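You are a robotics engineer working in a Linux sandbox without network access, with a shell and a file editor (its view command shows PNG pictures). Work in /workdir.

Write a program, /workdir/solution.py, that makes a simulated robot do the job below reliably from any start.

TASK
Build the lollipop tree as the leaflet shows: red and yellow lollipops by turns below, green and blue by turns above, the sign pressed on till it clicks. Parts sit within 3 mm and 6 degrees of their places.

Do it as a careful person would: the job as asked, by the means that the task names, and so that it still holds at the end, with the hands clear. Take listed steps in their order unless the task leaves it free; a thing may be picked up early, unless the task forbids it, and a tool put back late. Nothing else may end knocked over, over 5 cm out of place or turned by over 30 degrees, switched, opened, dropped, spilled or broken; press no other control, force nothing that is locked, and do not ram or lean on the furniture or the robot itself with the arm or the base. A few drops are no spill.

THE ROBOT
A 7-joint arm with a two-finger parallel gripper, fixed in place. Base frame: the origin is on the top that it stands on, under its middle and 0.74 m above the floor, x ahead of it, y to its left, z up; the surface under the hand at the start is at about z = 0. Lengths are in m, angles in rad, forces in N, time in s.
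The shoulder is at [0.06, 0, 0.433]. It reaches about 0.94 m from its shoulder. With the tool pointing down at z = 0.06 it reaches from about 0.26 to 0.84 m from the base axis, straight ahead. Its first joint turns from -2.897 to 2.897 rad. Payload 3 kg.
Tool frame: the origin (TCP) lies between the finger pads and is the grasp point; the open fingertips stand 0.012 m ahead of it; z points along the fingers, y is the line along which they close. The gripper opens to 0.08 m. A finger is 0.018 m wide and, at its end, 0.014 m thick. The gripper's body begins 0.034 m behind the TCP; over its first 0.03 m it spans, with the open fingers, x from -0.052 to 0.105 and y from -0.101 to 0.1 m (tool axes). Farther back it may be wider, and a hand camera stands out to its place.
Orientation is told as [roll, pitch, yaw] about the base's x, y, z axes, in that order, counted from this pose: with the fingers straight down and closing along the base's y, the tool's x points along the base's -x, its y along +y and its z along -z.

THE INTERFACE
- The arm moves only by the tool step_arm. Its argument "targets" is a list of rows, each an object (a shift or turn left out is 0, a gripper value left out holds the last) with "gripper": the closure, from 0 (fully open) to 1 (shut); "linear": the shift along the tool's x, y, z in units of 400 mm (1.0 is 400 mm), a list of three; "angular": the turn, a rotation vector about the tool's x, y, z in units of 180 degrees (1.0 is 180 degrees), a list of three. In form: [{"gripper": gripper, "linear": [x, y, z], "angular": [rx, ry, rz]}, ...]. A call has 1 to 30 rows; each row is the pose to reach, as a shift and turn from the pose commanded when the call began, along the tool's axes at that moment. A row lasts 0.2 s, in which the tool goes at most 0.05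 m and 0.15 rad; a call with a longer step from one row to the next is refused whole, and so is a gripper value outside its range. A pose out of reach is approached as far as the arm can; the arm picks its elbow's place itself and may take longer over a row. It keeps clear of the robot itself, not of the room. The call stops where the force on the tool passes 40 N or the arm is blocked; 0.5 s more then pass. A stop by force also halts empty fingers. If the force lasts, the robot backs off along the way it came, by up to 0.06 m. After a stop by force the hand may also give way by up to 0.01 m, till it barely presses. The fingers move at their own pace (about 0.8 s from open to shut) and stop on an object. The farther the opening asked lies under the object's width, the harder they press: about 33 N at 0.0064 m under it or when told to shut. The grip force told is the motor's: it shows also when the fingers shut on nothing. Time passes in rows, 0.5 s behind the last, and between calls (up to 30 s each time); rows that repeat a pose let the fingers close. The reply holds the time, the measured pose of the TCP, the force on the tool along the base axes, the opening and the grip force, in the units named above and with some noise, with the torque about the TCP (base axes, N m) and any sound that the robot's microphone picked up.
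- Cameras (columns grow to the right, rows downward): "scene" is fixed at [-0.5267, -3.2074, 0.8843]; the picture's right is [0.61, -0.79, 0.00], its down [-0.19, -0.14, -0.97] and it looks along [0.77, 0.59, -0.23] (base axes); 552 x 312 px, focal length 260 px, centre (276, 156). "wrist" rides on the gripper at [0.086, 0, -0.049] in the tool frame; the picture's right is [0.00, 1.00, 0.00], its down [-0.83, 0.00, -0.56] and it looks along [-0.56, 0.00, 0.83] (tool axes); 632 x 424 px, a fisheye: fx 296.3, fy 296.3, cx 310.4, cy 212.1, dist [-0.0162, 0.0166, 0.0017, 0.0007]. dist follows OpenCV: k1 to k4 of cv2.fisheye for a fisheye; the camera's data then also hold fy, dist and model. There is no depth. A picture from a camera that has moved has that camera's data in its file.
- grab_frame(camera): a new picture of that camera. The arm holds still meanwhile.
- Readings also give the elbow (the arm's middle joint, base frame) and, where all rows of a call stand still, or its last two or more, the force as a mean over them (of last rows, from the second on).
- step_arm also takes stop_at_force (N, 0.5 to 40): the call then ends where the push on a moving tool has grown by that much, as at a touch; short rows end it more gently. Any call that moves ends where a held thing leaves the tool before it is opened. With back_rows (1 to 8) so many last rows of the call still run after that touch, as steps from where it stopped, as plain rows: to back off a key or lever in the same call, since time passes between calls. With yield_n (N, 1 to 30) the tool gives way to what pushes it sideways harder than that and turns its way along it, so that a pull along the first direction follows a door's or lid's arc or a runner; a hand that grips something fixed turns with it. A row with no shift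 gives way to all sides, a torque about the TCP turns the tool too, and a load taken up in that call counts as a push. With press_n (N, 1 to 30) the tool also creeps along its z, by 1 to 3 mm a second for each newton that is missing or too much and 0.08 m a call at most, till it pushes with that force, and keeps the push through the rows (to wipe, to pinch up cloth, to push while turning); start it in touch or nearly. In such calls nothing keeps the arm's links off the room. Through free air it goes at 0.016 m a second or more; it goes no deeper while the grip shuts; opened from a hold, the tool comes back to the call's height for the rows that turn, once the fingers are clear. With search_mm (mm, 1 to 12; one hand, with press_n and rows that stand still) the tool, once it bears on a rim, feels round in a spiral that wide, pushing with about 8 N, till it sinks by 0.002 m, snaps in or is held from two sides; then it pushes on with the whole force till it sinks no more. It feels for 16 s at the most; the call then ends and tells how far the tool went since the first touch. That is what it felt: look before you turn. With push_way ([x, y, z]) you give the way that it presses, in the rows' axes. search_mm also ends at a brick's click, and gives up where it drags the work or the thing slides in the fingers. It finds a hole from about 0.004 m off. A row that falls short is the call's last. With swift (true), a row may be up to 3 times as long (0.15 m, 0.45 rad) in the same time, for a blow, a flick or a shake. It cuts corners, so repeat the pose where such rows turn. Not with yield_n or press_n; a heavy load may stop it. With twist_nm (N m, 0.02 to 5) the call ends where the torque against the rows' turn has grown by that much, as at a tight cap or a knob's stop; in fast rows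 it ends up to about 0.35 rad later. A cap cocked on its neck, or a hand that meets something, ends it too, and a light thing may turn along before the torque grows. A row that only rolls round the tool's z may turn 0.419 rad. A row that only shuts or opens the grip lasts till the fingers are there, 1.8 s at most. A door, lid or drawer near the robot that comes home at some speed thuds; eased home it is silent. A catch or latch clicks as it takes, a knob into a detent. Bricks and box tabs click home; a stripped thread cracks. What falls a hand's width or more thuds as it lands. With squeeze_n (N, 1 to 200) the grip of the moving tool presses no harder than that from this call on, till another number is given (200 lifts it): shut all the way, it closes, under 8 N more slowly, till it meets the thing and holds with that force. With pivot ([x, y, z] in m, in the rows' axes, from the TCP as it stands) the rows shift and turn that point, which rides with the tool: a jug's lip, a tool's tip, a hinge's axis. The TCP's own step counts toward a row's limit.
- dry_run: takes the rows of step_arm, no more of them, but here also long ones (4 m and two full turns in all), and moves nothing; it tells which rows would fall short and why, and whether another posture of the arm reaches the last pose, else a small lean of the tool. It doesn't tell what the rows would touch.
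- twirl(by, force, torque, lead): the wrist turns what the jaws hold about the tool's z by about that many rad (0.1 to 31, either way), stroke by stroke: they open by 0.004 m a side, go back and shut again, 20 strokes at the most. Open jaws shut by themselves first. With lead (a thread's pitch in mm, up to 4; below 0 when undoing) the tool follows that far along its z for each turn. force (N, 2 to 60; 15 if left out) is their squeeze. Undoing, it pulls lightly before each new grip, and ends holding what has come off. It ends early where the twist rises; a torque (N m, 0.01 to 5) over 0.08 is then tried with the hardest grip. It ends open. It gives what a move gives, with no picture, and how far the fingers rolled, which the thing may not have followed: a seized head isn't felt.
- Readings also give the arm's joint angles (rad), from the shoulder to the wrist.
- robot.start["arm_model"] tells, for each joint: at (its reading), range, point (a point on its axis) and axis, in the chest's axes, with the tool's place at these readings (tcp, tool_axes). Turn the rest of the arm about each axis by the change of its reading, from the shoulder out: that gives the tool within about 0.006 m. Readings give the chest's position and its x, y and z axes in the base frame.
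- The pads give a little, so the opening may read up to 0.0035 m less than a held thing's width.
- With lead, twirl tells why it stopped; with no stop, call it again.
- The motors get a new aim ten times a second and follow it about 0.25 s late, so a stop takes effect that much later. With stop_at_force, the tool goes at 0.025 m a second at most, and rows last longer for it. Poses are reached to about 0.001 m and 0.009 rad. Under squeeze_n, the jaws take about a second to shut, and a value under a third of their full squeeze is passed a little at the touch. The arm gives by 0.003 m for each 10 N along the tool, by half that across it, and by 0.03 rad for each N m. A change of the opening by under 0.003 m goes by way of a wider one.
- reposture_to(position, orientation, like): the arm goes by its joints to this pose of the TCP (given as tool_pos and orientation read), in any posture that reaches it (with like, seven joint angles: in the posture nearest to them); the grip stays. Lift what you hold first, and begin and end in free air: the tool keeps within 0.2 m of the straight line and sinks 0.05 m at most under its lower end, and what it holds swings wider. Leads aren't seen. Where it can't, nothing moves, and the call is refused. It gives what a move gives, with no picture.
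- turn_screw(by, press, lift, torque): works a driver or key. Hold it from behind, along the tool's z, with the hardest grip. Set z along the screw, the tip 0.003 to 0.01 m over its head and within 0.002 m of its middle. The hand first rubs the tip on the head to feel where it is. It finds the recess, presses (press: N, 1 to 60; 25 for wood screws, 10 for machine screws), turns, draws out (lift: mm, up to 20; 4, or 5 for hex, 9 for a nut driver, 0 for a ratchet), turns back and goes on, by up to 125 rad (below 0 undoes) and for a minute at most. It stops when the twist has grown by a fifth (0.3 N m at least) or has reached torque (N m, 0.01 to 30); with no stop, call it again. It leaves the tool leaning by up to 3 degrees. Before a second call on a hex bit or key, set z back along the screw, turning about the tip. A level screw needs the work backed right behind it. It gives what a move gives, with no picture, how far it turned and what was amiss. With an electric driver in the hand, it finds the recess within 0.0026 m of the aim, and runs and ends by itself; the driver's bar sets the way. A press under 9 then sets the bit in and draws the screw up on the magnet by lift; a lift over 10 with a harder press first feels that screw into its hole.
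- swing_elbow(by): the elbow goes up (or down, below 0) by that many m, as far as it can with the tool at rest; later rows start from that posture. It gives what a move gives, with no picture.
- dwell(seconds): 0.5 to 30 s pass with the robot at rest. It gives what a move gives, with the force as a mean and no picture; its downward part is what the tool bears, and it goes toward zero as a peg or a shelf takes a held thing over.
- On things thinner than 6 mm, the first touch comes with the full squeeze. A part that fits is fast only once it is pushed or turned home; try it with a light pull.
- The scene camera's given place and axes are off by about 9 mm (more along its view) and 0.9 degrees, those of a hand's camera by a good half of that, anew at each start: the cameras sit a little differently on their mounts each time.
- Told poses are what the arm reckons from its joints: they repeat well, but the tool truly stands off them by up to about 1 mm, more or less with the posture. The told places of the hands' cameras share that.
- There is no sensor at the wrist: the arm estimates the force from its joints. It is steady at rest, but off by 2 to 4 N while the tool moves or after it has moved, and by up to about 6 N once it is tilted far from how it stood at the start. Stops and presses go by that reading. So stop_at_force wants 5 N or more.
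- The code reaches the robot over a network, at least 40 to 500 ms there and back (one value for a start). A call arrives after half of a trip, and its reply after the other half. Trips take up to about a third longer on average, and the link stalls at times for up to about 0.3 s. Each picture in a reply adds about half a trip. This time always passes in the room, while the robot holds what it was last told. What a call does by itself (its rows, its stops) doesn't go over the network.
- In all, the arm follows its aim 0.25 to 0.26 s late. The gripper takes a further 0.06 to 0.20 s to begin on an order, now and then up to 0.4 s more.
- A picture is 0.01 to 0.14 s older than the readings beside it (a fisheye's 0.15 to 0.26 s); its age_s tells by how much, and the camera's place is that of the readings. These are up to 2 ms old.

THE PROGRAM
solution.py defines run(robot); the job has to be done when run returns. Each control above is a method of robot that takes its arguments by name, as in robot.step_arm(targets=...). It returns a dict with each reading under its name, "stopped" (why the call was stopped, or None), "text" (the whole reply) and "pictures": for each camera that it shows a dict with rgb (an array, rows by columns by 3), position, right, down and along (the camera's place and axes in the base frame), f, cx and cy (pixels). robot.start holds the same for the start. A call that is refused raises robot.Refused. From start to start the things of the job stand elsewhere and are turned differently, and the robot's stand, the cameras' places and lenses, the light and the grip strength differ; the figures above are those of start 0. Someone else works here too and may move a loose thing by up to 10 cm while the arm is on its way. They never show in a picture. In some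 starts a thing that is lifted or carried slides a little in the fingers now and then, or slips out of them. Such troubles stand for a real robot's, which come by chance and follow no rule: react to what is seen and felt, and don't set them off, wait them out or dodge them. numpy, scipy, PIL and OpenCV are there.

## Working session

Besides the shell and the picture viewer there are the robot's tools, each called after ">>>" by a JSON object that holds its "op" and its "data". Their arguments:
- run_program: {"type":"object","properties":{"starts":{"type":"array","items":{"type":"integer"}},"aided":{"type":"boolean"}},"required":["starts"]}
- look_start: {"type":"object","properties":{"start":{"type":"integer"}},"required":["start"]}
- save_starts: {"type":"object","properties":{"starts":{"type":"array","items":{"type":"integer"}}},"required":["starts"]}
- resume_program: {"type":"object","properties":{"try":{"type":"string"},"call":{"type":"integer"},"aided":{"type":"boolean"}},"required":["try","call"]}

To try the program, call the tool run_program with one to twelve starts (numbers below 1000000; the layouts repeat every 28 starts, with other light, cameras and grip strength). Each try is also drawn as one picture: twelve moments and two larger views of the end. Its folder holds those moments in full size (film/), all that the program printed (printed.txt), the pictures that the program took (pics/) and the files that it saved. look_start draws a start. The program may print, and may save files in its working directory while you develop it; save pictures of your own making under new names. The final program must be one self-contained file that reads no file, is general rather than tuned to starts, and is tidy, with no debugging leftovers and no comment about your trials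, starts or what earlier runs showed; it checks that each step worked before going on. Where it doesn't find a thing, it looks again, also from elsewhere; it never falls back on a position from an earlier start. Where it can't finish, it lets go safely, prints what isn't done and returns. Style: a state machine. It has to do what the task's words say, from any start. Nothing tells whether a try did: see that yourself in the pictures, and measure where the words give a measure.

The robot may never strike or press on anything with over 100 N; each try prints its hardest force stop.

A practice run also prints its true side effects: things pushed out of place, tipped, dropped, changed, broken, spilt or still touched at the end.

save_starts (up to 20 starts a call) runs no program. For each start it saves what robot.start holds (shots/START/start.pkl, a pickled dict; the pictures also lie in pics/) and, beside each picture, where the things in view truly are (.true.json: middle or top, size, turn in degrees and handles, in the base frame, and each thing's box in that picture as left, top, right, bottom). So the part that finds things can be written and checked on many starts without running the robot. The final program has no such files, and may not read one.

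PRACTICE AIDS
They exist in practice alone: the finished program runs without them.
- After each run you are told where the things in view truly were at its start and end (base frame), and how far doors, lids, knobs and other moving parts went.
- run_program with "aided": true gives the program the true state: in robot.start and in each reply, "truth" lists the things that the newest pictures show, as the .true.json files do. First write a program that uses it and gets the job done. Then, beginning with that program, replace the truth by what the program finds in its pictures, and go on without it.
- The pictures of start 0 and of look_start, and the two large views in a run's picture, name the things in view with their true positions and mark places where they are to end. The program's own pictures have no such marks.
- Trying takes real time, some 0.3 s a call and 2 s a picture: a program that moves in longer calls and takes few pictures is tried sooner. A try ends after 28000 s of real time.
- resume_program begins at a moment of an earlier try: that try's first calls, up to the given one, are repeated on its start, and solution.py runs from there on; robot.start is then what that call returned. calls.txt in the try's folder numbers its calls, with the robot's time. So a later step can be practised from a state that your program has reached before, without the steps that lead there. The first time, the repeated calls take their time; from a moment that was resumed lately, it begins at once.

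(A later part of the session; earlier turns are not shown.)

```bash
cd /workdir && cat src/45_tree* src/50_arm* src/55_plan*
```

```text
# ---------------------------------------------------------------- the tree

SEATS = {LARGE_TIER: 0.040, SPACER: 0.074, SMALL_TIER: 0.118, SIGN: 0.169}
TIER_PAINTS = {LARGE_TIER: ('red', 'yellow'), SMALL_TIER: ('green', 'blue')}


class Tree:
    """The foot, the parts on its pole from the bottom up, and the paint in each filled socket.
    A socket is a tier's shape and an index."""

    def __init__(self, foot):
        self.stack, self.filled = [foot], {}

    def part(self, shape):
        return next(part for part in self.stack if part.shape is shape)

    @property
    def guide(self):
        """The uppermost wide part, by which the pole is located."""
        return [part for part in self.stack if part.shape not in (SPACER, SIGN)][-1]

    def unstacked(self):
        return list(SEATS)[len(self.stack) - 1:]

    def seat(self, shape, yaw=0.0):
        return upright(self.guide.pose.p * FLAT + SEATS.get(shape, 0.0) * UP, yaw)

    def lollipop_seat(self, tier, index, level=False):
        pose = self.part(tier).pose
        pose = upright(pose.p * FLAT + SEATS[tier] * UP, pose.yaw) if level else pose
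        return pose @ tier.mouths[index] @ Pose(p=(0, 0, STICK_REACH - SOCKET_DEPTH))

    def lollipop(self, socket, paint):
        return Part(LOLLIPOPS[paint], self.lollipop_seat(*socket))

    def parts(self, but=None):
        lollipops = [self.lollipop(*entry) for entry in self.filled.items()]
        return [part for part in self.stack if part is not but] + lollipops

    def bearing_from_sign(self, socket):
        return bearing(self.lollipop_seat(*socket, level=True).axis) - self.part(SIGN).pose.yaw

    def paint_for(self, socket):
        """By turns, and as the leaflet shows from above: reds and greens in line with the sign."""
        tier, index = socket
        first, second = TIER_PAINTS[tier]
        for (other_tier, other), paint in self.filled.items():
            if other_tier is tier:
                return first if (paint == first) == ((index - other) % 2 == 0) else second
        return first if abs(wrap(self.bearing_from_sign(socket), 2 * tier.period)) < tier.period / 2 else second

    def twist(self, socket):
        """How far the socket's tier, which turns freely, has to be turned to stand as in the leaflet."""
        tier = socket[0]
        due = TIER_PAINTS[tier].index(self.paint_for(socket)) * tier.period
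        return wrap(due - self.bearing_from_sign(socket), 2 * tier.period)

    def wanted(self):
        """What may go on next, in the leaflet's order: shapes, each with its socket if it has one.
        Sockets on the robot's side, which leave the arm the least choice, come first."""
        for shape in self.unstacked():
            return [(shape, None)]
        for tier in TIER_PAINTS:
            sockets = [(tier, index) for index in range(len(tier.mouths)) if (tier, index) not in self.filled]
            if sockets:
                sockets.sort(key=lambda socket: norm(self.lollipop_seat(*socket).p))
                return [(LOLLIPOPS[self.paint_for(socket)], socket) for socket in sockets]
        return []

    def lacking(self):
        """How many parts of each shape are not on the tree yet."""
        counts = {shape: 1 for shape in self.unstacked()}
        for tier, paints in TIER_PAINTS.items():
            for paint in paints:
                counts[LOLLIPOPS[paint]] = len(tier.mouths) // 2 - list(self.filled.values()).count(paint)
        return {shape: count for shape, count in counts.items() if count > 0}

    def measure(self, shape, yaw, views, others):
        """The part of this shape as the views show it at its seat, and its likeness."""
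        spread = ON_POLE if shape in TIER_PAINTS else LEVEL
        found, score = best_fit(shape, [self.seat(shape, yaw)], views, others, spread)
        if score < 0.8 and shape.period:
            spun = best_fit(shape, [self.seat(shape, yaw + spin) for spin in shape.spins()], views, others, spread)
            return spun if spun[1] > score + 0.1 else (found, score)
        return found, score

    def shift_to(self, part, pose):
        """Gives one of its parts a new pose and takes the rest along."""
        shift = (pose.p - part.pose.p) * FLAT
        for other in self.stack:
            other.pose = other.pose.shifted(shift)
        part.pose = pose

    def track(self, part, views):
        """Measures one of its parts anew. Tells whether it is as expected, or None if it is hidden."""
        others = self.parts(but=part)
        if len(paint_samples(part, views, others)) < 2 or support(part, views, others)[1] < 40:
            return None
        found, score = self.measure(part.shape, part.pose.yaw, views, others)
        if score < 0.5:
            return False
        self.shift_to(part, found.pose)
        heads = [other for other in self.parts() if other.shape.paint in TIER_PAINTS.get(part.shape, ())]
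        samples = [sample for head in heads for sample in paint_samples(head, views, self.stack)]
        return len(samples) < 12 or bool(np.mean(samples) > 0.3)

    def take_on(self, shape, yaw, views):
        """Adds the shape to the stack if the views show it at its seat, and tells so."""
        found, score = self.measure(shape, yaw, views, self.stack[1:])
        if score < 0.5 or norm(found.pose.p - self.seat(shape).p) > 0.005:
            return False
        self.stack.append(Part(shape, self.seat(shape, found.pose.yaw)))
        return True

    def fill(self, socket, paint, views):
        """Notes the lollipop in the socket if the views show it there, and tells so."""
        if painted(self.lollipop(socket, paint), views, self.stack) > 0.45:
            self.filled[socket] = paint
        return self.filled.get(socket) == paint

    def locate(self, chart, clicked):
        """Finds the tree on the chart and reads anew what is on it; tells whether it was found."""
        views = chart.views
        for shape in self.unstacked()[:1]:
            if shape is not SIGN or clicked:
                self.take_on(shape, 0.0, views)
        guide = self.guide
        places = [guide.pose.p, *standing_places(guide.shape, chart, SEATS.get(guide.shape, 0.0))]
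        poses = [upright(place, guide.pose.yaw + spin) for place in places for spin in guide.shape.spins()]
        found, score = best_fit(guide.shape, poses, views)
        if score < 0.4:
            return False
        self.shift_to(guide, found.pose)
        self.filled = {}
        for part in self.stack[:0:-1]:
            if part.shape.period:
                others = self.parts(but=part)
                part.pose = self.seat(part.shape, self.measure(part.shape, part.pose.yaw, views, others)[0].pose.yaw)
            for paint in TIER_PAINTS.get(part.shape, ()):
                for index in range(len(part.shape.mouths)):
                    self.fill((part.shape, index), paint, views)
        return True
# ---------------------------------------------------------------- the arm

ROW_TURN = 0.12
MOST_ROWS = 30
LONGEST_HOP = np.array([1.1, 0.9, 1.1, 1.1, 1.5, 1.5, 2.6])


class Arm:
    """Moves the tool, works the gripper and takes pictures. Its load is the part that it holds,
    in the tool's frame."""

    def __init__(self, robot):
        self.robot, self.kinematics = robot, Kinematics(robot.start)
        self.offset, self.heard, self.load, self.seats = np.zeros(3), '', None, []
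        self.note(robot.start)
        self.rig = Rig(self.told.inverse() @ told_pose(robot.start['pictures']['wrist']))

    def note(self, reply):
        self.told = Pose(Rotation.from_euler('xyz', reply['orientation']).as_matrix() @ TOOL_DOWN, reply['tool_pos'])
        self.posture, self.gap = np.array(reply['joint angles']), reply['finger_gap']
        self.stopped = reply['stopped']
        self.heard += f" {reply.get('heard') or ''}".rstrip()

    @property
    def pose(self):
        """The tool's pose, in the frame in which the camera measures."""
        return self.told.shifted(self.offset)

    def call(self, control, **arguments):
        try:
            self.note(control(**arguments))
        except self.robot.Refused as refusal:
            self.stopped = str(refusal)
        return not self.stopped

    def near(self, pose):
        distance, angle = self.pose.gap_to(pose)
        return distance < 0.004 and angle < 0.04

    def move(self, *poses, step=0.04, rest=0, **options):
        """Goes along straight lines through the poses; tells whether the last was reached."""
        path = [self.pose]
        for pose in poses:
            start, (distance, angle) = path[-1], path[-1].gap_to(pose)
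            count = max(1, int(np.ceil(max(distance / step, angle / ROW_TURN))))
            path += [start.towards(pose, k / count) for k in range(1, count + 1)]
        path = path[1:] + path[-1:] * rest
        for first in range(0, len(path), MOST_ROWS):
            chunk, back = path[first:first + MOST_ROWS], self.pose.inverse()
            rows = [{'linear': (move.p / 0.4).tolist(), 'angular': (turn_of(move.R) / np.pi).tolist()}
                    for move in (back @ pose for pose in chunk)]
            if not (self.call(self.robot.step_arm, targets=rows, **options) and self.near(chunk[-1])):
                return False
        return True

    def hop(self, start, end, splits=3):
        """Goes by the joints from one posture to another. A hop that is refused is taken in halves."""
        pose = self.kinematics.poses(end)[0]
        orientation = Rotation.from_matrix(pose.R @ TOOL_DOWN.T).as_euler('xyz')
        try:
            self.note(self.robot.reposture_to(position=pose.p.tolist(), orientation=orientation.tolist(),
                                              like=end.tolist()))
        except self.robot.Refused:
            middle = (start + end) / 2
            return splits > 0 and self.hop(start, middle, splits - 1) and self.hop(middle, end, splits - 1)
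        return not self.stopped

    def travel(self, postures):
        """Goes through the postures, in hops so short that they are taken as planned. From an obstacle it
        goes back by a hop."""
        for first, last in zip(postures, postures[1:]):
            stations = np.linspace(first, last, int(np.ceil(np.max((np.abs(last - first) - 0.005) / LONGEST_HOP))) + 1)
            for start, end in zip(stations, stations[1:]):
                if not self.hop(start, end):
                    if self.stopped and 'held thing' not in self.stopped:
                        self.hop(self.posture, start)
                    return False
        return True

    def set_gap(self, gap):
        """Opens or shuts the fingers; tells whether they got there."""
        self.call(self.robot.step_arm, targets=[{'gripper': float(np.clip(1 - gap / FULL_GAP, 0, 1))}])
        return abs(self.gap - gap) < 0.003

    def heard_click(self):
        """Whether a catch has been heard to take, and not to give way since."""
        return max(self.heard.rfind('snap'), self.heard.rfind('click')) > self.heard.rfind('pop')

    def look(self, learn_seat=False):
        view = View(self.robot.grab_frame(camera='wrist')['pictures']['wrist'], self.rig, self.gap, self.load)
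        if learn_seat:
            self.seats.append(self.told.inverse() @ view.told)
            self.rig.seat = Pose(Rotation.from_matrix([seat.R for seat in self.seats]).mean().as_matrix(),
                                 np.mean([seat.p for seat in self.seats], 0))
        self.offset = np.clip(view.tool.p - self.told.p, -0.0015, 0.0015)
        return view
# ---------------------------------------------------------------- room to move

SHOULDER = np.array([0.06, 0.0, 0.433])
FINGER_ROOM, BODY_ROOM, TRAVEL_ROOM = 0.006, 0.02, 0.03
LEAST_ROOM = 0.25
ARM_BEADS = ((0, 0), (0, 0.078), (0.2, 0.03), (0.2, 0.07), (0.4, 0.04), (0.6, 0), (1, 0))
LINK_RADII = np.array([0.06] * 9 + [0.125])
FOREARM_TWISTS = (0.0, 1.9, -1.9)


def box_beads(low, high, radius):
    """Spheres that fill a box."""
    steps = [np.linspace(a + radius, b - radius, int((b - a) / radius)) for a, b in zip(low, high)]
    centres = np.stack(np.meshgrid(*steps), -1).reshape(-1, 3)
    return np.column_stack([centres, np.full(len(centres), radius)])


ROBOT_BEADS = np.vstack([box_beads((0.08, -0.13, 0.055), (0.145, 0.22, 0.1), 0.015),
                         box_beads((-0.1, -0.14, 0.03), (0.11, 0.23, 0.11), 0.03),
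                         [[0.06, 0, z, 0.092] for z in np.arange(0.12, 0.46, 0.03)]])


def box_room(poses, boxes, comfort, beads, pads=0.0):
    """For each pose, the free space round the boxes, less its pad, as a share of what is comfortable."""
    low, high, rooms = boxes[:, 0].min(0), boxes[:, 1].max(0), []
    for pose, pad in zip(poses, np.broadcast_to(pads, len(poses))):
        local = pose.inverse()(beads[:, :3])
        close = np.all(np.maximum(low - local, local - high) - beads[:, 3:] < pad + np.max(comfort), 1)
        gaps = np.vstack([box_gaps(boxes, local[close]) - beads[close, 3:], lowest(pose, boxes)])
        rooms.append(min(np.min((gaps - pad) / comfort), 1))
    return np.array(rooms)


def hand_room(poses, gap, beads, pads=0.0):
    fingers = finger_boxes(gap)
    comfort = np.repeat([FINGER_ROOM, BODY_ROOM], [len(fingers), len(BODY_BOXES)])
    return box_room(poses, np.concatenate([fingers, BODY_BOXES]), comfort, beads, pads)


def link_room(kinematics, postures, beads):
    """Like hand_room, for the wrist, the forearm and the elbow."""
    R, _, points, axes = kinematics.forward(postures)
    flange, elbow, wrist, bulge = points[:, 6], points[:, 3], points[:, 5], axes[:, 5]
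    centres = np.stack([flange - depth * R[:, :, 2] for depth in (0.03, 0.09, 0.14)]
                       + [wrist + share * (elbow - wrist) + side * bulge for share, side in ARM_BEADS], 1)
    beads = beads[beads[:, 2] + beads[:, 3] > centres[..., 2].min() - 0.13]
    gaps = np.min(norm(centres[:, :, None] - beads[:, :3]) - beads[:, 3], 2, initial=1)
    return (np.minimum(gaps, centres[..., 2]) - LINK_RADII).min(1) / BODY_ROOM


def outwards(point):
    return (point - SHOULDER) * FLAT


def lifted(kinematics, posture, height):
    """A posture near this one with the tool at least that high, drawn to where the arm is at ease."""
    pose = kinematics.poses(posture)[0]
    rise, out = height - pose.p[2], outwards(pose.p)
    if rise < 0.01:
        return posture
    drawn = np.clip(np.clip(norm(out), 0.35, 0.72) - norm(out), -rise / 2, rise / 2)
    return kinematics.inverse([pose.shifted(rise * UP + drawn * unit(out))], [posture], firmness=0.04, rounds=10)[0][0]


def room_at(poses, gap, load, beads, pads):
    """Like hand_room, for the hand with its load if it has one."""
    rooms = hand_room(poses, gap, beads, pads)
    if not load:
        return rooms
    return np.minimum(rooms, box_room([pose @ load.pose for pose in poses], load.shape.box, BODY_ROOM, beads, pads))


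def travel_room(kinematics, stations, gap, load, beads):
    """The least room on a way that runs evenly through these postures. Away from its ends it has to
    keep wider of things."""
    postures = np.vstack([np.linspace(a, b, int(np.abs(b - a).max() / 0.04) + 2) for a, b in zip(stations, stations[1:])])
    poses = kinematics.poses(postures)
    gone = np.append(0, np.cumsum([norm(b.p - a.p) for a, b in zip(poses, poses[1:])]))
    pads = np.clip(0.2 * (np.minimum(gone, gone[-1] - gone) - 0.03), 0, TRAVEL_ROOM)
    rooms = np.minimum(room_at(poses, gap, load, beads, pads), link_room(kinematics, postures, beads) - pads / BODY_ROOM)
    return rooms.min() + 1 - min(rooms[0], rooms[-1])


def travel_ways(kinematics, start, goal, least_height):
    """Ever higher ways from one posture to another: first direct ones, then by way of an upraised arm."""
    heights = np.arange(least_height, 0.5, 0.06)
    for upraised in (False, True):
        for height in heights:
            ends = [lifted(kinematics, posture, height) for posture in (start, goal)]
            middle = sum(pose.p for pose in kinematics.poses(ends))
            between = [np.array([bearing(middle), -0.1, 0, 1.9, 0, 1.0, (start[6] + goal[6]) / 2])] * upraised
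            yield [start, ends[0], *between, ends[1], goal]


def travel_plan(kinematics, start, goal, least_height, gap, load, beads):
    """Postures that lead from start to goal, no higher than they have to; None if there is no room."""
    best, most = None, -0.7
    for plan in travel_ways(kinematics, start, goal, least_height):
        room = travel_room(kinematics, plan, gap, load, beads)
        if room > most + 0.15:
            best, most = plan, room
        if most > 0.7:
            break
    return best


# ---------------------------------------------------------------- routes

class Route:
    """A round for the tool: from hover by way of near to a contact, then by way of off back to hover."""

    def __init__(self, hover, near, contact, off, choice, cost):
        self.hover, self.near, self.contact, self.off = hover, near, contact, off
        self.choice, self.cost, self.posture = choice, cost, None

    def resembles(self, other):
        distance, angle = self.contact.gap_to(other.contact)
        return distance < 0.02 and angle < 0.45

    def poses(self):
        corners = [self.hover, self.near, self.contact, self.off, self.hover]
        return [a.towards(b, share) for a, b in zip(corners, corners[1:])
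                for share in np.linspace(0, 1, int(a.gap_to(b)[0] / 0.015) + 2)[1:]]


def tightness(room):
    return 2 * (1 - room) ** 2


def trace(kinematics, routes, twist, beads):
    """The routes that the arm can follow with its forearm twisted so: their indices, the strain on
    the way and the posture at the hover."""
    legs = [(route.contact, route.off, route.near, route.near.towards(route.hover, 0.5), route.hover)
            for route in routes]
    alive, strain = np.arange(len(routes)), np.zeros(len(routes))
    postures = kinematics.natural([route.contact for route in routes], twist)
    for stage in range(5):
        if not len(alive):
            break
        solved, reached = kinematics.inverse([legs[k][stage] for k in alive], postures)
        reached &= (link_room(kinematics, solved, beads) > LEAST_ROOM)
        reached &= (stage == 0) | (np.abs(solved - postures).max(1) < 1.2)
        alive, postures, strain = alive[reached], solved[reached], np.maximum(strain, kinematics.strain(solved))[reached]
    return zip(alive, strain, postures)


def best_route(kinematics, routes, gap, beads):
    """The cheapest of the routes that the arm can follow with room to spare, or None."""
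    rooms = hand_room([route.contact for route in routes], gap, beads)
    routes, rooms = [route for route, room in zip(routes, rooms) if room > LEAST_ROOM], rooms[rooms > LEAST_ROOM]
    best, least = None, np.inf
    for twist in FOREARM_TWISTS:
        if least < 1 or not routes:
            break
        traced = [(routes[k].cost + strain, k, posture) for k, strain, posture in trace(kinematics, routes, twist, beads)]
        for cost, k, posture in sorted(traced, key=lambda entry: entry[0] + tightness(rooms[entry[1]])):
            if cost + tightness(rooms[k]) > least - 0.05:
                break
            room = hand_room(routes[k].poses(), gap, beads).min()
            if room > LEAST_ROOM and cost + tightness(room) < least:
                best, least = routes[k], cost + tightness(room)
                best.posture = posture
    if best:
        best.cost = least
    return best
```

```bash
cd /workdir && cat src/57_grips* src/60_bench*
```

```text
# ---------------------------------------------------------------- grips

FULL_TURN = np.arange(0, 2 * np.pi, np.pi / 18)
BACK_OFF = Pose(p=(0, 0, -0.035))
LOOSE_TOP = 0.125
ENTRY_GAP = 0.008
TIP_CLEARANCE = 0.0025


class Grip:
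    """How a part is taken: where on its axis, how far short of that the tool stays, how wide the
    part is there, how far the fingers open, and the tool's leans (pitch, roll) against that axis,
    of which those nearest to the ideal pitch are best. A part that isn't round names the yaws from
    which it may be taken."""

    def __init__(self, height, short, width, opening, pitches, rolls=(0.0,), yaws=FULL_TURN, ideal=0.0):
        self.height, self.short, self.width, self.opening = height, short, width, opening
        self.leans, self.yaws, self.ideal = list(itertools.product(pitches, rolls)), yaws, ideal

    def cost(self, lean):
        return 1.5 * (abs(lean[0]) - self.ideal) ** 2 + (0.3 if self.ideal else 4) * lean[1] ** 2

    def tool(self, yaw, lean):
        """The tool's pose in the part's frame."""
        return Pose(tool_axes(yaw, *lean), self.height * UP) @ Pose(p=-self.short * UP)

    def askew(self, yaw):
        """How far the closing fingers turn the part, which they do to the sign's flat disc."""
        return wrap(yaw, np.pi) if self is GRIPS[SIGN] else 0.0


def either_way(*angles):
    return sorted({sign * angle for angle in angles for sign in (1, -1)})


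STEEP = (0.6, 0.7, 0.8, 0.9, 1.0, 1.2, 1.5)
ACROSS = either_way(0.7, 1.0, 1.3, 1.55, 1.85, 2.2)
SQUARE_ON = np.array([0, np.pi])
TIER_PITCHES = (0, 0.15, 0.3, -0.2, -0.35)
GRIPS = {LARGE_TIER: Grip(0.031, 0, 0.026, 0.04, TIER_PITCHES),
         SMALL_TIER: Grip(0.028, 0, 0.026, 0.038, TIER_PITCHES),
         SPACER: Grip(0.037, 0, 0.0216, 0.036, (0, 0.25, 0.45, 0.6, 0.75, -0.3)),
         SIGN: Grip(SIGN_MIDDLE, 0.004, 0.008, 0.066, (0, 0.25, 0.45, 0.6, 0.75, 0.9, -0.3),
                    yaws=np.add.outer(SQUARE_ON, np.arange(-5, 6) * np.pi / 18).ravel())}
LYING_GRIPS = {SPACER: Grip(0.028, 0, 0.0216, 0.036, STEEP),
               SIGN: Grip(0.011, 0, 0.0186, 0.034, STEEP, yaws=SQUARE_ON + np.pi / 2)}
ASIDE_GRIPS = {SPACER: [Grip(0.022, 0, 0.0216, 0.034, ACROSS, ideal=1.55),
                        Grip(0.022, 0, 0.044, 0.056, (0, np.pi), either_way(np.pi / 2), ideal=1.55)],
               SIGN: [Grip(0.011, 0, 0.0186, 0.032, ACROSS, yaws=SQUARE_ON + np.pi / 2, ideal=1.55),
                      Grip(SIGN_MIDDLE, 0, 0.056, 0.068, either_way(1.2, 1.55, 1.9), either_way(0, 0.3, 0.6, 0.9),
                           SQUARE_ON + np.pi / 2, ideal=1.55)]}
for lollipop in LOLLIPOPS.values():
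    GRIPS[lollipop] = Grip(0, 0.002, 0.032, 0.041, (-0.38, -0.3, -0.2, 0, 0.2, 0.3, 0.4, 0.5, 0.6, 0.8),
                           either_way(0, 0.15, 0.3))
    LYING_GRIPS[lollipop] = Grip(0, 0.002, 0.032, 0.046, (0.4, 0.5) + STEEP, either_way(0, 0.3))
    ASIDE_GRIPS[lollipop] = [Grip(0, 0.003, 0.032, 0.043, [0.3, 0.5] + ACROSS, either_way(0, 0.35, 0.7, 1.0), ideal=1.4),
                             Grip(-0.05, 0, 2 * STICK_RADIUS, 0.018, ACROSS, ideal=1.4)]


def takes(part, aside):
    """The ways to take the part, each a grip and a lean, the best ones first. A part that is only
    to be put aside may be taken in more ways than one that is to go onto the tree."""
    grips = [GRIPS[part.shape]]
    if part.shape in LYING_GRIPS and not (part.stands() and part.shape in SEATS):
        grips = ASIDE_GRIPS[part.shape] if aside else grips if part.stands() else [LYING_GRIPS[part.shape]]
    return sorted(((grip, lean) for grip in grips for lean in grip.leans), key=lambda take: take[0].cost(take[1]))


def pick_route(part, grip, yaw, lean):
    """The way to a part. Near the table, the fingers stop short by as much as they have to."""
    grasp = part.pose @ grip.tool(yaw, lean)
    shortfall = max(TIP_CLEARANCE - lowest(grasp, finger_boxes(grip.opening)).min(), 0)
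    grasp = grasp @ Pose(p=UP * shortfall / min(grasp.axis[2], -0.5))
    out = outwards(grasp.p)
    off = grasp.shifted(0.035 * (part.pose.axis if part.stands() else UP))
    rise = max(LOOSE_TOP - 0.035 - part.bottom(), 0.02)
    hover = off.shifted(rise * UP + unit(out) * np.clip(0.27 - norm(out), 0, 0.04))
    cost = 2 * grip.askew(yaw) ** 2 + (shortfall / 0.009) ** 6
    return Route(hover, grasp @ BACK_OFF, grasp, off, (grip, yaw, lean), cost)


def pick_routes(part, grip, lean):
    routes = [pick_route(part, grip, yaw, lean) for yaw in grip.yaws
              if (part.pose @ grip.tool(yaw, lean)).axis[2] < -0.5]
    return [route for route in routes if route.cost < 3]


def pole_route(tree, shape, hold, yaw):
    """The way onto the pole, as far down as the palm allows. The yaw counts from the part below."""
    goal = tree.seat(shape, tree.guide.pose.yaw + yaw)
    seated = goal @ hold.inverse()
    entry = seated.shifted(UP * (POLE_TOP + ENTRY_GAP - goal.p[2]))
    into_palm = seated.inverse()(goal.p * FLAT + POLE_TOP * UP)[2] + PALM - 0.002 - 0.005 * norm(seated.axis * FLAT)
    end = seated if shape is SIGN else seated.shifted(UP * max(into_palm / seated.axis[2], 0))
    return Route(entry.shifted(0.04 * UP), entry, end, end @ BACK_OFF, yaw, 0.0)


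def socket_route(tree, hold, socket, spin):
    """The way into a socket. A tier that hangs askew levels under the push, which sets the depth."""
    goal = tree.lollipop_seat(*socket) @ upright((0, 0, 0), spin)
    seated = goal @ hold.inverse()
    entry = seated.shifted(goal.axis * (SOCKET_DEPTH + ENTRY_GAP))
    end = seated.shifted(goal.axis * (goal.axis @ (tree.lollipop_seat(*socket, level=True).p - goal.p)))
    outward = unit(end.R[:, 0] * FLAT) @ unit(goal.axis * FLAT)
    return Route(entry.shifted(goal.axis * 0.04), entry, end, end @ BACK_OFF, spin, 1 - outward)


def home_route(tree, load, socket, choice):
    return socket_route(tree, load.pose, socket, choice) if socket else pole_route(tree, load.shape, load.pose, choice)


def home_routes(tree, load, socket):
    """The ways by which a part so held may go to its place."""
    eighths, foot = np.arange(8) * np.pi / 4, tree.stack[0].pose
    turns = {LARGE_TIER: eighths + np.pi / 8 + bearing(foot.p) - foot.yaw, SMALL_TIER: eighths, SIGN: eighths[::2]}
    routes = [home_route(tree, load, socket, choice) for choice in turns.get(load.shape, FULL_TURN)]
    return [route for route in routes if route.cost < 0.95]


def rest_routes(load, spot):
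    """Ways to set a held part down on the table: standing if it can stand, else as flat as the hand
    gets it. A lying part is best taken up again if its lower end points away from the robot."""
    routes, shape, hanging = [], load.shape, TOOL_DOWN @ load.pose.axis
    stands = shape in SEATS and hanging[2] > 0.8
    tilt = 0.0 if stands else 1.57 if shape in SEATS else 1.41
    level = unit(hanging * FLAT + [-0.05, 0, 0])
    lean = turn_of(turn_onto(hanging, np.sin(tilt) * level + np.cos(tilt) * UP))
    for yaw in FULL_TURN[::2]:
        axes = turn(UP * yaw) @ turn(unit(lean) * min(norm(lean), 0.75)) @ TOOL_DOWN
        part = Part(shape, Pose(axes) @ load.pose)
        contact = Pose(axes, spot - part.middle() * FLAT + (0.001 - part.bottom()) * UP)
        contact.p[2] += max(TIP_CLEARANCE - lowest(contact, finger_boxes(0.05)).min(), 0)
        astray = 0 if stands else 1 + unit(part.pose.axis * FLAT) @ unit(outwards(spot))
        routes.append(Route(contact.shifted(LOOSE_TOP * UP), contact.shifted(0.02 * UP), contact, contact @ BACK_OFF,
                            yaw, 2 * astray))
    return routes
# ---------------------------------------------------------------- the bench

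CHART_REACH = 0.75
WALL_RADIUS = 50.0
TRAVEL_HEIGHT, HIGH_TRAVEL = 0.33, 0.42
ASIDE = 'aside'


def nearest_views(point, views, most=8):
    shown = [view for view in views if view.shows(point[None])[0]] or views
    return sorted(shown, key=lambda view: norm(view.pose.p - point))[:most]


class Bench:
    """What stands on the table, as last seen, and the ways between these things."""

    def __init__(self, kinematics):
        self.kinematics, self.tree, self.table = kinematics, None, None
        self.loose, self.blocks, self.spots = [], [], []
        self.leaflet = self.carton = self.wall = NO_BEADS
        self.failed_routes = []

    def parts(self, but=None):
        on_tree = self.tree.parts() if self.tree else []
        return [part for part in on_tree + self.loose + self.blocks if part is not but]

    def beads(self, pole=True):
        beads = np.vstack([ROBOT_BEADS, self.wall, self.leaflet, self.carton] + [part.beads() for part in self.parts()])
        return beads if pole else beads[norm((beads[:, :3] - self.tree.guide.pose.p) * FLAT) > 0.002]

    # ---- seeing

    def calibrate(self, views, place):
        """Solves the camera's seat and colour from views of the foot and the tiers, and finds the table
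        and the wall behind it, as one huge bead. Tells whether the foot is truly at that place."""
        rig, parts = views[0].rig, [Part(FOOT, upright(place))]
        fit(parts, views, reaches=(12, 8, 5, 3), calibrate=True)
        rig.gains = table_gains(views, parts[0])
        if likeness(parts[0], views, within=2.0) < 0.4:
            rig.error, rig.gains = np.zeros(6), None
            return False
        self.tree, self.table = Tree(parts[0]), table_frame(Chart(views, place, CHART_REACH), place)
        self.wall = np.append(self.table([TABLE_DEPTH + WALL_RADIUS, 0, 0.4]), WALL_RADIUS)[None]
        chart = Chart(views, place, CHART_REACH, self.table)
        for shape in TIER_PAINTS:
            parts += [part for score, part in self.standing(shape, chart)[:1] if score > 0.6]
            fit(parts, views, reaches=(4, 3, 2, 2), calibrate=True)
        return True

    def standing(self, shape, chart):
        """What may be parts of this shape that stand as they were laid out: (likeness, part), best first."""
        found = []
        for place in standing_places(shape, chart):
            reaches, least = ((8, 5, 3, 2), 0.7) if shape in SEATS else ((4, 3, 2, 2), 0.25)
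            head, score = best_fit(shape.head, [upright(place, yaw) for yaw in shape.spins()],
                                   nearest_views(place, chart.views), self.tree.parts(), reaches=reaches, within=1.8)
            found += [(score, Part(shape, head.pose))] if score > least else []
        return sorted(found, key=lambda entry: -entry[0])

    def fallen(self, shape, chart):
        """Like standing, for parts that have come down anyhow or have stuck on the pole."""
        places = fallen_places(shape, chart)
        trials = [fallen_poses(shape, place, nearest_views(place, chart.views)) for place in places]
        if shape in self.tree.unstacked()[:1]:
            trials.append([upright(self.tree.seat(shape).p * FLAT + z * UP, yaw) for yaw in shape.spins()
                           for z in np.arange(POLE_TOP - 0.004, SEATS[shape], -0.012)])
        found = []
        for poses in filter(None, trials):
            part, score = best_fit(shape, poses, nearest_views(poses[0].p, chart.views), self.tree.parts(), ANYHOW,
                                   within=1.5)
            found += [(score, Part(shape, part.pose, astray=True))] if score > 0.45 else []
        return found

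    def refind(self, part, views):
        """The loose part as these near views show it, and how well the last of them bears it out."""
        others = self.parts(but=part)
        shape, spread = (part.shape, ANYHOW) if part.astray else (part.shape.head, STANDING)
        found, score = best_fit(shape, [part.pose], views, others, spread)
        if score < 0.85:
            spun = [part.pose @ upright((0, 0, 0), spin) for spin in shape.spins()]
            poses = fallen_poses(shape, found.middle(), views) if part.astray else spun
            other, better = best_fit(shape, poses, views, others, spread)
            found = other if better > score + 0.1 else found
        return found, likeness(found, views[-1:], others, within=3.0)

    def plausible(self, part):
        """Whether the part is not known already, no print on leaflet or carton, and not often tried in vain."""
        middle, printed = part.middle(), np.vstack([self.leaflet, self.carton])
        known = [other.middle() for other in self.tree.parts() + self.loose]
        return (all(norm(place - middle) > 0.02 for place in known)
                and np.all(norm(printed[:, :3] - middle) > printed[:, 3] + 0.005)
                and sum(norm(route.contact.p - middle) < 0.035 for route in self.failed_routes) < 4)

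    def take_stock(self, views, load, clicked):
        """Reads the whole table from the views; tells whether the tree was found."""
        chart = Chart(views, self.table([0.3, 0, 0]), CHART_REACH, self.table)
        if not self.tree.locate(chart, clicked):
            return False
        self.leaflet = max(leaflet_beads(chart), self.leaflet, key=len)
        self.carton = carton_beads(chart, self.tree.guide.pose.p)
        self.loose, found, counts = [], [], self.tree.lacking()
        if load:
            counts[load.shape] = counts.get(load.shape, 1) - 1
        for shape, count in counts.items():
            standing = self.standing(shape, chart)
            found += standing + (self.fallen(shape, chart) if sum(score > 0.5 for score, _ in standing) < count else [])
        for _, part in sorted(found, key=lambda entry: -entry[0] + 0.15 * entry[1].astray):
            if counts[part.shape] and self.plausible(part):
                self.loose.append(part)
                counts[part.shape] -= 1
        places = [part.pose.p * FLAT for part in self.loose if part.shape not in SEATS and not part.astray]
        self.blocks = [block for block in self.blocks if all(norm(block.pose.p - place) > 0.01 for place in places)]
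        self.blocks += [Part(BLOCK_PIECE, upright(place)) for place in places]
        self.spots = free_spots(chart, self.beads())
        return True

    # ---- planning

    def outlook_place(self, place):
        """The place nearest to this one over which the hand is well within reach and away from the wall."""
        place = place - max(self.table.inverse()(place)[0] - TABLE_DEPTH + 0.25, 0) * self.table.R[:, 0]
        return SHOULDER * FLAT + unit(outwards(place)) * np.clip(norm(outwards(place)), 0.3, 0.68)

    def stations(self, poses, gap, load):
        """Those of the poses that the arm takes with ease and with room about it, each with its posture."""
        if not poses:
            return []
        postures, reached = self.kinematics.inverse(poses)
        beads = self.beads()
        rooms = np.minimum(room_at(poses, gap, load, beads, TRAVEL_ROOM / 2), link_room(self.kinematics, postures, beads))
        return list(itertools.compress(zip(poses, postures), reached & (rooms > 0.9) & (self.kinematics.strain(postures) < 3)))

    def travel(self, start, goal, gap, load):
        """A load is carried low, so that it would not fall far."""
        height = HIGH_TRAVEL if load and not len(self.leaflet) else 0.15 if load else TRAVEL_HEIGHT
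        return travel_plan(self.kinematics, start, goal, height, gap, load, self.beads())

    def best(self, routes, gap, beads):
        for route in routes:
            route.cost += sum(route.resembles(failed) for failed in self.failed_routes)
        return best_route(self.kinematics, routes, gap, beads) if routes else None

    def way_home(self, load, grip, socket):
        return self.best(home_routes(self.tree, load, socket), grip.opening, self.beads(pole=bool(socket)))

    def way_down(self, load, grip):
        routes = (self.best(rest_routes(load, spot), grip.opening, self.beads()) for spot in self.spots)
        return min(filter(None, routes), key=lambda route: route.cost, default=None)

    def way_to_take(self, parts, socket):
        """Of parts that are alike, the one that is best taken, and the route to it. Unless it is to be
        put ASIDE, it is taken in such a way that it can go on to its place."""
        best, least, beads = None, np.inf, self.beads()
        for grip, lean in takes(parts[0], socket is ASIDE) if parts else ():
            cost = grip.cost(lean)
            if cost + 0.2 >= least:
                break
            picks = [(part, self.best(pick_routes(part, grip, lean), grip.opening, beads)) for part in parts]
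            part, route = min(picks, key=lambda pick: pick[1].cost if pick[1] else np.inf)
            cost += route.cost if route else np.inf
            if socket is not ASIDE and cost < least:
                home = self.way_home(Part(part.shape, grip.tool(0.0, lean).inverse()), grip, socket)
                cost += home.cost if home else np.inf
            if cost < least:
                best, least = (part, route, socket), cost
        return best

    def plans(self):
        """Ways to go on: (part, route to it, socket) or None. Parts that are astray come first, while
        the choice of sockets is widest, be it only to lay them down better. The last resort is to
        clear away what stands next to a part that can't be got at."""
        wanted = self.tree.wanted()
        due = [part for part in self.loose if part.shape in dict(wanted)]
        for part in due:
            if part.astray:
                yield from (self.way_to_take([part], socket) for shape, socket in wanted if shape is part.shape)
                yield self.way_to_take([part], ASIDE)
        for shape, socket in wanted:
            yield self.way_to_take([part for part in due if part.shape is shape and not part.astray], socket)
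        for part in due:
            near = sorted((other for other in self.loose if not other.astray), key=lambda other: norm(other.middle() - part.middle()))
            yield from (self.way_to_take([other], ASIDE) for other in near if norm(other.middle() - part.middle()) < 0.1)
```

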